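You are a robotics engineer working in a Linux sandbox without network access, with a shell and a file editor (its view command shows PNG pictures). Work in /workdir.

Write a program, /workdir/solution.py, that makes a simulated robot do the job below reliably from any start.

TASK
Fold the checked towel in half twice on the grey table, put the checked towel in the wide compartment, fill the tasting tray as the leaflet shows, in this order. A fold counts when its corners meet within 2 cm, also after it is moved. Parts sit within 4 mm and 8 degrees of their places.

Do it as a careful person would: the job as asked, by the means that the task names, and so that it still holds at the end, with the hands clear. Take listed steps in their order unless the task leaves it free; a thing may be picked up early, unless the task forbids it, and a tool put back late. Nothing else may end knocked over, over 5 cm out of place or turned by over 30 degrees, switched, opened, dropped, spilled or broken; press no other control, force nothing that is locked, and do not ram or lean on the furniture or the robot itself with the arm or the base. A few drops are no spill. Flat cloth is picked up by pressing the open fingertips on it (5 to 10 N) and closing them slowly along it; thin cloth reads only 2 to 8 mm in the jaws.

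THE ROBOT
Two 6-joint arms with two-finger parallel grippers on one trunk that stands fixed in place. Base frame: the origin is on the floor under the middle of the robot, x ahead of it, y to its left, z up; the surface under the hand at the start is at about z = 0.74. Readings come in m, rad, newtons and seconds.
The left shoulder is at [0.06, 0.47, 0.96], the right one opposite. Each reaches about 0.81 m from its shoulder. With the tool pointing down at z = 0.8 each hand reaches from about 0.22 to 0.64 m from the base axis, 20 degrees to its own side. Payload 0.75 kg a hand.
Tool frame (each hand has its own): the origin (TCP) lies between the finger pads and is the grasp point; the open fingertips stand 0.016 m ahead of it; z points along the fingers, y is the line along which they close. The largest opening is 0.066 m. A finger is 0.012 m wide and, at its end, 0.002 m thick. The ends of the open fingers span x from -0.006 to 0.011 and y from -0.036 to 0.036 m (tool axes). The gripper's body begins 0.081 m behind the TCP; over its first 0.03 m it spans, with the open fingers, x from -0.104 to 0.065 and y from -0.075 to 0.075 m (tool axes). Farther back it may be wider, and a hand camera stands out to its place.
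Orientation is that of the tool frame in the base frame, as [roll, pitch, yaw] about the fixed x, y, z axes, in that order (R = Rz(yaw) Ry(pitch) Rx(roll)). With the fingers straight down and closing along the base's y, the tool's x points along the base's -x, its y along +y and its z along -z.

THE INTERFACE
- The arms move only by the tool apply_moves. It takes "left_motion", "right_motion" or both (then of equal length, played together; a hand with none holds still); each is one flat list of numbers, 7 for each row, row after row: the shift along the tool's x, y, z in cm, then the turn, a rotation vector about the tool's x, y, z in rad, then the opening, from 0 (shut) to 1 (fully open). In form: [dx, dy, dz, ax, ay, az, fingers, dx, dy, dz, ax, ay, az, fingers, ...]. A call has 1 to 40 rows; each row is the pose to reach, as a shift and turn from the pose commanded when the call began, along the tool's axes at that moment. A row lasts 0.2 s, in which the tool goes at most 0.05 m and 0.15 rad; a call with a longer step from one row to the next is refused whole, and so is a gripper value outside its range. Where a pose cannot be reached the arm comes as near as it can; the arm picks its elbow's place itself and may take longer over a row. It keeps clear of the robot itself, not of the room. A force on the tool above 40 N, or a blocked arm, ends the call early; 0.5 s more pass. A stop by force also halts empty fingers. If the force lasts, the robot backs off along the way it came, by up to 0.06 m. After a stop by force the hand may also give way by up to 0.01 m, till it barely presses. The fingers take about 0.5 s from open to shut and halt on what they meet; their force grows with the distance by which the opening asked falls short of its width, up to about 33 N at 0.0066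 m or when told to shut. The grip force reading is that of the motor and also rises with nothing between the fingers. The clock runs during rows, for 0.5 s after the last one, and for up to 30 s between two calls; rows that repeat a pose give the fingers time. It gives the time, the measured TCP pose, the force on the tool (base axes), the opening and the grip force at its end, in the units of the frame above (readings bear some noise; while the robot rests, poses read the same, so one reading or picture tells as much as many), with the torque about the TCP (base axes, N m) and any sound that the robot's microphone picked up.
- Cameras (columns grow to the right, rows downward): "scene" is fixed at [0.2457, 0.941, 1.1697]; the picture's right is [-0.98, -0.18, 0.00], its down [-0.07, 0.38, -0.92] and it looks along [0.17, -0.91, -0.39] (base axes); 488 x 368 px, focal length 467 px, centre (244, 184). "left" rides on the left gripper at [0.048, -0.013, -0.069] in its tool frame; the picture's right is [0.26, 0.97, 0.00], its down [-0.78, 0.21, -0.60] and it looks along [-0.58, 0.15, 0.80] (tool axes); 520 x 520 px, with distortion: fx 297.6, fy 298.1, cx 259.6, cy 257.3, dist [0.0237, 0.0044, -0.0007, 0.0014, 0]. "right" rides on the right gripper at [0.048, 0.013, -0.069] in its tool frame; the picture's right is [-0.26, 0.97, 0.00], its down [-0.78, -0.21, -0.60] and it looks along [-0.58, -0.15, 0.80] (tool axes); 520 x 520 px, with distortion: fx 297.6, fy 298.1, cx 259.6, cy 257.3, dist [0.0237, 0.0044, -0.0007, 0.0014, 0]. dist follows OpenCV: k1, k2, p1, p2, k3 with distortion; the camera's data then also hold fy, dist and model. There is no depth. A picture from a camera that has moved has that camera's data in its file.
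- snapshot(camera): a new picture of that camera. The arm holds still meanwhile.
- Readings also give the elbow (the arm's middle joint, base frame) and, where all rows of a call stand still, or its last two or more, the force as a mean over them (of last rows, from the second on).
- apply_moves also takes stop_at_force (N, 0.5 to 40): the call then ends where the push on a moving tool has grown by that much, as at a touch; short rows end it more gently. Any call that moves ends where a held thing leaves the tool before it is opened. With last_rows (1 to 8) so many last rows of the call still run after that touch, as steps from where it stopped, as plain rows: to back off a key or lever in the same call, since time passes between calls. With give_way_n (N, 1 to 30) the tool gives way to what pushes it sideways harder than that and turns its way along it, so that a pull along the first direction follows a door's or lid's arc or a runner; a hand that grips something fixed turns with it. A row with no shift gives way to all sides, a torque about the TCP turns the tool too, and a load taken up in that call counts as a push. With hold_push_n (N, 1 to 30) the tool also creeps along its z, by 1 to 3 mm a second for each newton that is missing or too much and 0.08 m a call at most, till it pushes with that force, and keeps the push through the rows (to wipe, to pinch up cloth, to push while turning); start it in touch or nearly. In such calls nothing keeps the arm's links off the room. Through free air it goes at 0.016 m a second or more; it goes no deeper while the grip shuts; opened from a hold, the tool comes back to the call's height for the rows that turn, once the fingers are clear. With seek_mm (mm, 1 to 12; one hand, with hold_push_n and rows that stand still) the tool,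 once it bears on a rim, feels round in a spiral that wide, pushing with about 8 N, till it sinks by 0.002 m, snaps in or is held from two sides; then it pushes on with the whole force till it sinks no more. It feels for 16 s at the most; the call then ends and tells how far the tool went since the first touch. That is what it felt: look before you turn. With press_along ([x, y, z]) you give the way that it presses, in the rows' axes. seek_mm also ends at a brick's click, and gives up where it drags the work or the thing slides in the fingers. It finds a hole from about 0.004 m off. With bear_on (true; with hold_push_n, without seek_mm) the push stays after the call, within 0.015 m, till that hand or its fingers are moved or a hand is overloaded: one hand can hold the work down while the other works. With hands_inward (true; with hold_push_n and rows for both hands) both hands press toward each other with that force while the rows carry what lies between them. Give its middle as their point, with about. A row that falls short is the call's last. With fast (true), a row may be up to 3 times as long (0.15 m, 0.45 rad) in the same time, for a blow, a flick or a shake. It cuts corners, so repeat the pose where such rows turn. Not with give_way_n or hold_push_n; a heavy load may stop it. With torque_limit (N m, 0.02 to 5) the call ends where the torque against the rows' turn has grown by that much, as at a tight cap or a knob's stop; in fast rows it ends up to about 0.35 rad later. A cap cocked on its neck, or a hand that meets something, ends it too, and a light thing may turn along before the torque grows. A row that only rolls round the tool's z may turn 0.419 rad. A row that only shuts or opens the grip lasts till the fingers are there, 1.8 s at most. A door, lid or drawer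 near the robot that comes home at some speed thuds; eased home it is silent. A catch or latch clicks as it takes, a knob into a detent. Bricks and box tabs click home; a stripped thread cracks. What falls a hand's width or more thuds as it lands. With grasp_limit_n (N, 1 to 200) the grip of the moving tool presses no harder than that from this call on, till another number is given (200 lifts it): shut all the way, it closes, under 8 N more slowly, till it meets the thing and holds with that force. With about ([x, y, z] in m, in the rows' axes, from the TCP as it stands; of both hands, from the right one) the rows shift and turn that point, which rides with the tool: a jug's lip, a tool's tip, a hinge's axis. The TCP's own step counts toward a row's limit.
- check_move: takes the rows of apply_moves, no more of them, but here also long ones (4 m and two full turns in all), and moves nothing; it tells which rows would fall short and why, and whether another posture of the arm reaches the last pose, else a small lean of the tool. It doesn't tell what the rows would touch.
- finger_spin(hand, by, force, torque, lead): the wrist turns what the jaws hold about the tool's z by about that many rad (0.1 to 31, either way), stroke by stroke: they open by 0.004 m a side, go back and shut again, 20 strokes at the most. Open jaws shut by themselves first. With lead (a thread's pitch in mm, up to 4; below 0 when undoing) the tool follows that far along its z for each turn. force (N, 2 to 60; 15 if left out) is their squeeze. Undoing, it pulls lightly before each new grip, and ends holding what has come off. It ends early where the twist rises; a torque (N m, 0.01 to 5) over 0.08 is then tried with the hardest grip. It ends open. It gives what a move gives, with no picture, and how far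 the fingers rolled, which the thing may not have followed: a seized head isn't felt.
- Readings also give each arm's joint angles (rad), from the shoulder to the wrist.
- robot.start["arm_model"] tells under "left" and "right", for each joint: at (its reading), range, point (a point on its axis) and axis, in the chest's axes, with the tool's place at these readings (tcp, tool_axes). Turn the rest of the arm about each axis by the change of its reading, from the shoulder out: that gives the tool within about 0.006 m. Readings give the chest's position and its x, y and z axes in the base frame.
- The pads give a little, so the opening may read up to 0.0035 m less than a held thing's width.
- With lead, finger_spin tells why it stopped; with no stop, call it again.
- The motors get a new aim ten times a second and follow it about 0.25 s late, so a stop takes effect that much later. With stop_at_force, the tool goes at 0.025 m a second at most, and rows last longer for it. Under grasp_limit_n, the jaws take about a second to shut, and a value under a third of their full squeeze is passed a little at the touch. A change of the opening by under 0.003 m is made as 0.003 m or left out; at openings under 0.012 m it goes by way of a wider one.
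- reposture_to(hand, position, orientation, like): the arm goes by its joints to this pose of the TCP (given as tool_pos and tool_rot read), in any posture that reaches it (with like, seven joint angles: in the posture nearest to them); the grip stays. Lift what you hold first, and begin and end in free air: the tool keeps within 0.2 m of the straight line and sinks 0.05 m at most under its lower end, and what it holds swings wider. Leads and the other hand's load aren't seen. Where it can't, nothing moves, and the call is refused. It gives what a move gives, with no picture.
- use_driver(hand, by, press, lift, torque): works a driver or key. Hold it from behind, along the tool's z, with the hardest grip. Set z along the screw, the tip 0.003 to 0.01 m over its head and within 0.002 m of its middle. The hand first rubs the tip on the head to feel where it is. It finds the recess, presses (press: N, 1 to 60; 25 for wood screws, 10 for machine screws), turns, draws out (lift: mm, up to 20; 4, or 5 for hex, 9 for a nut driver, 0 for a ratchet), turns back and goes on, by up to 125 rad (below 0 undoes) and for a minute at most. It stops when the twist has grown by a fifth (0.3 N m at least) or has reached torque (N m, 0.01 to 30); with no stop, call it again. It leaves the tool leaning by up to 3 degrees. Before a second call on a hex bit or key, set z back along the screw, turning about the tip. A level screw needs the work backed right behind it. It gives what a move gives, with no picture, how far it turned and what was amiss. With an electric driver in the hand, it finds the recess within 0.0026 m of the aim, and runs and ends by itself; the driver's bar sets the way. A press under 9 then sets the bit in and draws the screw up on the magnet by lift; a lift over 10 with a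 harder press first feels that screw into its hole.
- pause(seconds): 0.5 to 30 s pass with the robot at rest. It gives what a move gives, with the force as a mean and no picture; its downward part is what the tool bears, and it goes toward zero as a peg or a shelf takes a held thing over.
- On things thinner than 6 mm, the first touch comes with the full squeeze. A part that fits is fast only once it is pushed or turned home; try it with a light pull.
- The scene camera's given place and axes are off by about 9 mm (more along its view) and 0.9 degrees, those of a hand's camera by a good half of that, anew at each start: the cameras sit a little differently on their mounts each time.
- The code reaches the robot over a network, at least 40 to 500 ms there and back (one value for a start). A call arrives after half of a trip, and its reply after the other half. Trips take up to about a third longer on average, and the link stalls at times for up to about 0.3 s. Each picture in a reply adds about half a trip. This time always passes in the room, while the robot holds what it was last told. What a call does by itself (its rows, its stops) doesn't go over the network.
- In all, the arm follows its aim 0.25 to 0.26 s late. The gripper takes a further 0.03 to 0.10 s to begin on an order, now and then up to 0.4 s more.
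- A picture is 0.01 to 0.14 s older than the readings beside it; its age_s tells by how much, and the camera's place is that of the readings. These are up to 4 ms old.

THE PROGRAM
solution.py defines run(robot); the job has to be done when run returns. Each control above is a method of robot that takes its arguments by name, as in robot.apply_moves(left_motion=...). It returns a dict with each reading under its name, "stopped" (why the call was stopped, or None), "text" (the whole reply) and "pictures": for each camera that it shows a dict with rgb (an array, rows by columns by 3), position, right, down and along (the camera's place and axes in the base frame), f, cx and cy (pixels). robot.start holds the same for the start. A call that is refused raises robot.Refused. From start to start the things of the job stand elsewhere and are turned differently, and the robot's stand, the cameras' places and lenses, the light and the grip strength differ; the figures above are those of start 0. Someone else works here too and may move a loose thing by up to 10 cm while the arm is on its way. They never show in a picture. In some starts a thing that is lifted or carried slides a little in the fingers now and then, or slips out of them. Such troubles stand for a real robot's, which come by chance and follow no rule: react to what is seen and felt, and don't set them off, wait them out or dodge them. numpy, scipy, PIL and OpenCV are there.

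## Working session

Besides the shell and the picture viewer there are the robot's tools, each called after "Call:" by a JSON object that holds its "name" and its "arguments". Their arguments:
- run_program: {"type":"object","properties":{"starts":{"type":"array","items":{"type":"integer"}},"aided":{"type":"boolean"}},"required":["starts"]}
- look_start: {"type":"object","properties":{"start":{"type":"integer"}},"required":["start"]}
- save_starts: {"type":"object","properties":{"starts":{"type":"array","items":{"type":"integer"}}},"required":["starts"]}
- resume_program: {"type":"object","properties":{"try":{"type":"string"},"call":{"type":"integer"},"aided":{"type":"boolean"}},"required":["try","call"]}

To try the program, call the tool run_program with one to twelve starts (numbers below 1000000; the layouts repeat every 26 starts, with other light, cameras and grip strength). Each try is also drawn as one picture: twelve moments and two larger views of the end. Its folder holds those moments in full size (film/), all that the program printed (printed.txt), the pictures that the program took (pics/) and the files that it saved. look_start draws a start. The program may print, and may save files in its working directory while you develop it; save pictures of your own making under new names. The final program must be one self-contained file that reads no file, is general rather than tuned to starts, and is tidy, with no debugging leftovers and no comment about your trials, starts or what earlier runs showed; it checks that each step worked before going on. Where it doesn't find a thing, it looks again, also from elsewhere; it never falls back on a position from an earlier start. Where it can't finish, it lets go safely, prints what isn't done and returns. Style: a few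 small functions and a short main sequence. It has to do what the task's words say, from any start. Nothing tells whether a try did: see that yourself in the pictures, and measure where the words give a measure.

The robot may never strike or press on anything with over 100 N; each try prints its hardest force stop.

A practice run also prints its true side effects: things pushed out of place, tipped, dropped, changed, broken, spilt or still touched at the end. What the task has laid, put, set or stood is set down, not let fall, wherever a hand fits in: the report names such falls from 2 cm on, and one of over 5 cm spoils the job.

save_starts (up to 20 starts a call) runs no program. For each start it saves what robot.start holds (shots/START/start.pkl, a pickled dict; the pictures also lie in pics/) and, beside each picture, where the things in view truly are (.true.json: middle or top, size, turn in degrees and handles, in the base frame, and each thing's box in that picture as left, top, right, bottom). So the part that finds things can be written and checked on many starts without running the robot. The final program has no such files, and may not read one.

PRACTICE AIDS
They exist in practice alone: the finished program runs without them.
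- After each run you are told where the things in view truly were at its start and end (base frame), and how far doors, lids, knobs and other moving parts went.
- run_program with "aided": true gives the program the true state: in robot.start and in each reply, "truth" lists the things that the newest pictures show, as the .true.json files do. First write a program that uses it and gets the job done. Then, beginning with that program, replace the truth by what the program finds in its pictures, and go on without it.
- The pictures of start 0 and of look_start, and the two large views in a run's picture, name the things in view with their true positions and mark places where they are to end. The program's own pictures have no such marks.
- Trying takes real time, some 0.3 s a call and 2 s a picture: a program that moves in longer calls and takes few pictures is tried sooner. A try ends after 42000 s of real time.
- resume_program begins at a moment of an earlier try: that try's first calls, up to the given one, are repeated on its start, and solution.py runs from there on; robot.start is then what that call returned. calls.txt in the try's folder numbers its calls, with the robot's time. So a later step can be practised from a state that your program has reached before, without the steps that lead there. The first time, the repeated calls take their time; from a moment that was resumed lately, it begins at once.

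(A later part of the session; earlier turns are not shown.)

```bash
cd /workdir; ls dev/parts; wc -l dev/parts/p*.py; cat dev/build.sh
```

```text
base0.py
cloth0.py
cloth1.py
cloth2.py
cloth3.py
cloth4.py
cloth5.py
cloth6.py
devcloth.py
devlog.py
exp1.py
exp10.py
exp11.py
exp12.py
exp13.py
exp14.py
exp15.py
exp16.py
exp2.py
exp21.py
exp22.py
exp23.py
exp24.py
exp25.py
exp26.py
exp27.py
exp28.py
exp3.py
exp30.py
exp31.py
exp32.py
exp4.py
exp5.py
exp6.py
exp7.py
exp8.py
exp9.py
ids.py
p1_arm.py
p1b_play.py
p2_view.py
p3_towel.py
p4_survey.py
p5_checks.py
p5b_cloth.py
p5c_fold.py
p6_parts.py
p7_tray.py
p8_hands.py
p9_fill.py
p9z_run.py
state.py
  242 dev/parts/p1_arm.py
   87 dev/parts/p1b_play.py
  290 dev/parts/p2_view.py
   50 dev/parts/p3_towel.py
   27 dev/parts/p4_survey.py
   53 dev/parts/p5_checks.py
  136 dev/parts/p5b_cloth.py
  173 dev/parts/p5c_fold.py
  133 dev/parts/p6_parts.py
   60 dev/parts/p7_tray.py
  209 dev/parts/p8_hands.py
  240 dev/parts/p9_fill.py
   28 dev/parts/p9z_run.py
 1728 total
#!/bin/bash
# usage: build.sh exp.py  -> dev build ; parts p*.py in order
cd /workdir/dev/parts; cat $(ls p[0-9]*.py | LC_ALL=C sort) devlog.py ids.py "$@" > /workdir/solution.py; python3 -m py_compile /workdir/solution.py
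cat $(ls p[0-9]*.py | LC_ALL=C sort) > /workdir/dev/lib.py
```

```bash
cd /workdir/dev/parts; cat p1_arm.py p1b_play.py
```

```text
import cv2
import numpy as np
from scipy import ndimage
from scipy.spatial.transform import Rotation

TABLE = 0.740
JAWS = 0.066                              # largest opening
TIP = np.array([0.0036, 0.0, 0.0159])     # middle of the fingertips, in the tool frame
UP = np.array([0.0, 0.0, 1.0])
JOINTS = [0, 1, 3, 4, 5, 6]               # the readings that belong to real joints
SLACK = np.array([0.04, 0.37, 0.36, 0.15, 0.15, 0.12])     # degrees by which friction holds a joint behind its command
SAG = np.array([0, 0.33, 0.39, 0, 0.05, 0])                # and by which its weight takes it off besides


class Failed(Exception):
    """A step did not work out."""


# ---------------------------------------------------------------- geometry

def norm(v):
    return np.linalg.norm(v, axis=-1)


def unit(v):
    return v / np.maximum(norm(v), 1e-12)[..., None]


def turn(vector):
    return cv2.Rodrigues(np.asarray(vector, float))[0]


def angle_of(rot):
    return Rotation.from_matrix(rot).as_rotvec()


def at(xy, z):
    return np.array([xy[0], xy[1], z])


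def pose(rot, origin, point=(0, 0, 0)):
    """The 4x4 pose with this orientation whose own `point` lies at `origin`."""
    matrix = np.eye(4)
    matrix[:3, :3] = rot
    matrix[:3, 3] = origin - rot @ np.asarray(point, float)
    return matrix


def place(frame, points):
    return np.asarray(points, float) @ frame[:3, :3].T + frame[:3, 3]


def shifted(frame, by):
    return pose(frame[:3, :3], frame[:3, 3] + by)


def upright(foot, heading=0.0):
    return pose(turn(np.radians(heading) * UP), foot)


def nudge(six):
    return pose(turn(six[:3]), six[3:])


def aim(tilt=0.0, heading=0.0, spin=0.0):
    """Fingers down, leaning `tilt` degrees towards `heading`, then spun about their own axis."""
    lean = Rotation.from_euler("ZY", [heading, -tilt], degrees=True).as_matrix()
    return lean @ np.diag([-1.0, 1.0, -1.0]) @ turn(np.radians(spin) * UP)


def between(start, end, count):
    spin = angle_of(start[:3, :3].T @ end[:3, :3])
    return [pose(start[:3, :3] @ turn(spin * t), start[:3, 3] * (1 - t) + end[:3, 3] * t)
            for t in np.arange(1, count + 1) / count]


def distance(one, other):
    """How far two poses are apart, with a turn counted at the end of a 10 cm lever."""
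    return max(norm(one[:3, 3] - other[:3, 3]), 0.1 * norm(angle_of(one[:3, :3].T @ other[:3, :3])))


def flat(points):
    """x and y as complex numbers."""
    return points[..., 0] + 1j * points[..., 1]


def at_height(places, z):
    return np.stack([np.real(places), np.imag(places), np.full(np.shape(places), z)], -1)


def best_fit(residuals, count, rounds):
    """Robust least squares, with residuals in units of their noise and the numbers in units of their spread."""
    numbers = np.zeros(count)
    for k in range(rounds):
        now = residuals(numbers)
        slopes = np.array([residuals(numbers + step) - now for step in 1e-4 * np.eye(count)]).T * 1e4
        weights = 1 / (1 + (now / max(2.0, 30 * 0.4 ** k)) ** 2)
        numbers -= np.linalg.solve(slopes.T @ (slopes * weights[:, None]) + np.eye(count),
                                   slopes.T @ (now * weights) + numbers)
    return numbers, residuals(numbers)


def rows_needed(start, end, step, swing=0.12):
    spin = norm(angle_of(start[:3, :3].T @ end[:3, :3]))
    return int(max(norm(end[:3, 3] - start[:3, 3]) / step, spin / min(swing, 6 * step))) + 1


# ---------------------------------------------------------------- arms

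class Arm:
    """One arm. Poses given to it and taken from it are true ones, corrected by its calibration."""

    def __init__(self, robot, name, both):
        self.robot, self.name, self.both = robot, name, both
        self.side = 1 if name == "left" else -1
        model, chest = robot.start["arm_model"][name], np.array(robot.start["chest position"])
        self.zero, self.limits = np.array(model["at"])[JOINTS], np.array(model["range"])[JOINTS]
        self.points = np.array(model["point"])[JOINTS] + chest
        self.axes = unit(np.array(model["axis"])[JOINTS])
        self.home = pose(turn(angle_of(np.array(model["tool_axes"]).T)), model["tcp"] + chest)
        self.offsets = np.zeros(6)        # true minus read joint angles
        self.read(robot.start)
        self.mount = np.linalg.inv(self.reading) @ camera_pose(robot.start["pictures"][name])
        self.remount = np.eye(4)          # true camera in the frame of the stated one
        self.grey = 0j                    # the tint that grey has in its camera
        self.opening = 1.0
        self.load = self.grip = None      # the part that it holds, and that part's pose in the tool frame
        self.heading = np.zeros(6)        # the way each joint last went
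        self.command, self.goal = self.joints + self.lead(self.joints), self.tool

    def read(self, reply):
        get = lambda what: reply[f"{self.name}_{what}"]
        self.reading = pose(Rotation.from_euler("xyz", get("tool_rot")).as_matrix(), np.array(get("tool_pos")))
        self.joints = self.solve(self.reading, np.array(get("joint angles"))[JOINTS])
        self.width, self.squeeze = get("grip_width"), get("gripper_force")
        self.force = np.array(get("contact_force"))

    def sync(self):
        """Take the place where the arm stands as the one that is commanded."""
        self.command, self.goal = self.joints.copy(), self.tool

    def forward(self, joints):
        """Tool pose and Jacobian at these joint angles."""
        frame, axes, points = np.eye(4), [], []
        for axis, point, change in zip(self.axes, self.points, joints - self.zero):
            axes.append(frame[:3, :3] @ axis)
            points.append(place(frame, point))
            frame = frame @ pose(turn(axis * change), point, point)
        frame = frame @ self.home
        return frame, np.vstack([np.cross(axes, frame[:3, 3] - points).T, np.transpose(axes)])

    def solve(self, goal, joints):
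        """Joint angles nearest to `joints` that give the pose, or come closest to it."""
        for _ in range(25):
            frame, jacobian = self.forward(joints)
            error = np.r_[goal[:3, 3] - frame[:3, 3], angle_of(goal[:3, :3] @ frame[:3, :3].T)]
            if norm(error) < 2e-5:
                break
            step = np.linalg.solve(jacobian.T @ jacobian + 1e-5 * np.eye(6), jacobian.T @ error)
            joints = joints + step * min(1.0, 0.4 / max(abs(step).max(), 1e-9))
        return joints

    def posture(self, goal, near=np.zeros(6)):
        """True joint angles for the pose, with the wrist little twisted and like `near`; None if out of reach."""
        wrist = place(goal, [0, 0, -0.2]) - self.points[1]
        if norm(wrist) > 0.601:
            return None
        joints = self.solve(goal, np.array([np.arctan2(wrist[1], wrist[0]) * self.axes[0, 2], 0.5, 1.2, 0, 1.2, 0]))
        if distance(self.forward(joints)[0], goal) > 1e-3:
            return None
        both = (np.array([joints, joints * [1, 1, 1, 1, -1, 1] + [0, 0, 0, np.pi, 0, np.pi]]) + np.pi) % (2 * np.pi) - np.pi
        within = [j for j in both if np.all(abs(j - self.offsets - self.limits.mean(1)) < np.ptp(self.limits, axis=1) / 2 - 0.012)]
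        return min(within, key=lambda j: abs(j - near)[3:5].sum() + abs(j[3]) / 2, default=None)

    def reaches(self, goal, bend=0.0):
        """Whether the pose lies within reach, with the wrist bent by so many degrees at least."""
        joints = self.posture(goal)
        return joints is not None and abs(joints[3]) < 2.3 and abs(np.degrees(joints[4])) >= bend

    def nearest(self, goal):
        """The pose, drawn in towards the shoulder as far as it takes to reach it."""
        inward = unit(at(self.points[1] - goal[:3, 3], 0))
        for by in np.arange(0, 0.3, 0.01):
            if self.reaches(shifted(goal, by * inward)):
                return shifted(goal, by * inward)
        raise Failed(f"the {self.name} arm cannot reach a pose")

    def correction(self, joints, offsets):
        """What turns a pose read at these joint angles into the true one."""
        return self.forward(joints + offsets)[0] @ np.linalg.inv(self.forward(joints)[0])

    @property
    def tool(self):
        return self.forward(self.joints + self.offsets)[0]

    @property
    def tip(self):
        return place(self.tool, TIP)

    def line(self, *goals, step=0.04):
        """Poses from the last goal along straight lines through these."""
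        path = [self.goal]
        for goal in goals:
            path += between(path[-1], goal, rows_needed(path[-1], goal, step))
        return path[1:]

    def swing(self, *goals, step=0.035):
        """Joint angles from the present ones evenly through those of these poses, which spares the wrist a flip."""
        path = [self.solve(self.goal, self.joints + self.offsets)]
        for goal in goals:
            end = self.posture(goal, path[-1])
            if end is None:
                raise Failed(f"the {self.name} arm cannot reach a pose")
            count = max(rows_needed(self.forward(path[-1])[0], goal, step), int(abs(end - path[-1]).max() / 0.2))
            path += list(np.linspace(path[-1], end, count + 1)[1:])
        return path[1:]

    def lead(self, joints):
        """How far the command has to lie from these joint angles; the shoulder lags more the farther it reaches."""
        shoulder, elbow = abs(self.forward(joints)[1][2, 1:3])
        burden = (5 * shoulder - 4 * elbow) * np.eye(6)[1]
        return np.radians((SLACK + 0.33 * burden) * self.heading - SAG - 0.66 * burden)

    def commands(self, path):
        """Joint commands for a path of poses or joint angles."""
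        joints, out = self.joints + self.offsets, []
        for goal in path:
            wanted = goal if goal.ndim == 1 else self.solve(goal, joints)
            if goal.ndim == 2 and distance(self.forward(wanted)[0], goal) > 0.002:
                raise Failed(f"the {self.name} arm cannot reach a pose")
            moving = abs(wanted - joints) > 0.0012
            self.heading = np.where(moving, np.sign(wanted - joints), self.heading)
            out.append(wanted - self.offsets + self.lead(wanted))
            joints = wanted
        return np.clip(out, self.limits[:, 0] + 0.002, self.limits[:, 1] - 0.002)

    def rows(self, commands, openings):
        back = np.linalg.inv(self.forward(self.command)[0])
        return as_rows([back @ self.forward(joints)[0] for joints in commands], openings)

    def look(self):
        return View(self.robot.snapshot(camera=self.name)["pictures"][self.name], self)


def both_arms(robot):
    arms = []
    arms += [Arm(robot, name, arms) for name in ("left", "right")]
    return arms


def as_rows(frames, openings):
    return [round(float(v), 5) for frame, opening in zip(frames, np.clip(openings, 0, 1))
            for v in (*100 * frame[:3, 3], *angle_of(frame[:3, :3]), opening)]


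def evened(tables):
    """The arms' tables of joint commands and openings, with rows put in wherever a step is too long."""
    frames = [[arm.forward(row[:6])[0] for row in table] for arm, table in tables.items()]
    parts = np.max([[rows_needed(one, other, 0.043, 0.13) for one, other in zip(f, f[1:])] for f in frames], 0)
    if parts.max() == 1:
        return {arm: table[1:] for arm, table in tables.items()}
    times = np.concatenate([[0]] + [k + np.arange(1, count + 1) / count for k, count in enumerate(parts)])
    return evened({arm: np.transpose([np.interp(times, range(len(table)), column) for column in table.T])
                   for arm, table in tables.items()})


def send(rows, **options):
    """Play each arm's rows, and take up the readings."""
    arms = next(iter(rows)).both
    try:
        reply = arms[0].robot.apply_moves(**{f"{arm.name}_motion": numbers for arm, numbers in rows.items()}, **options)
    except arms[0].robot.Refused as refusal:
        raise Failed(str(refusal))
    for arm in arms:
        arm.read(reply)
    return {"stopped": reply["stopped"] or ("the robot is in its own way" if "robot's body" in reply["text"] else None)}


def play(paths, openings=None, free=True, **options):
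    """Move one or both arms along their paths; `openings` gives an arm's opening at the end, or for each row.

    `free` tells that the arms end in free air, where what they lag can be put down to friction alone.
    """
    count, tables = max(len(path) for path in paths.values()), {}
    for arm, path in paths.items():
        wanted = (openings or {}).get(arm, arm.opening)
        grips = np.linspace(arm.opening, wanted, count + 1)[1:] if np.isscalar(wanted) else np.array(wanted)
        commands = arm.commands(path + path[-1:] * (count - len(path)))
        tables[arm] = np.vstack([np.r_[arm.command, arm.opening], np.c_[commands, np.clip(grips, 0, 1)]])
    tables = evened(tables)
    for first in range(0, len(tables[arm]), 40):
        parts = {arm: table[first:first + 40] for arm, table in tables.items()}
        reply = send({arm: arm.rows(part[:, :6], part[:, 6]) for arm, part in parts.items()}, **options)
        for arm, part in parts.items():
            arm.goal, arm.command, arm.opening = paths[arm][-1], part[-1, :6], float(part[-1, 6])
        if reply["stopped"]:
            for arm in paths:
                arm.sync()
            return reply
    for arm in paths if free else ():
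        arm.command = arm.joints + arm.lead(arm.joints)
    return reply


def move(goals, openings=None, step=0.04, within=None, **options):
    """Take the arms to their poses together along straight lines, and correct until they are `within` so much."""
    count = max(rows_needed(arm.goal, goal, step) for arm, goal in goals.items())
    reply = play({arm: between(arm.goal, goal, count) + [goal] for arm, goal in goals.items()}, openings, **options)
    for _ in range(4 if within else 0):
        astray = {arm: [goal] * 2 for arm, goal in goals.items() if distance(arm.tool, goal) > within}
        if reply["stopped"] or not astray:
            break
        reply = play(astray)
    return reply


def rub(openings, paths=None, **options):
    """Rows for arms that bear on something: an opening for each row, and poses that keep the present push."""
    rows = {}
    for arm, grips in openings.items():
        path = (paths or {}).get(arm, [arm.goal])
        frames = [np.linalg.inv(arm.goal) @ path[min(k, len(path) - 1)] for k in range(len(grips))]
        rows[arm] = as_rows(frames, grips)
        arm.command = arm.solve(arm.forward(arm.command)[0] @ frames[-1], arm.command)
        arm.goal, arm.opening = arm.goal @ frames[-1], float(np.clip(grips[-1], 0, 1))
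    reply = send(rows, **options)
    for arm in openings if reply["stopped"] else ():
        arm.sync()
    return reply
```

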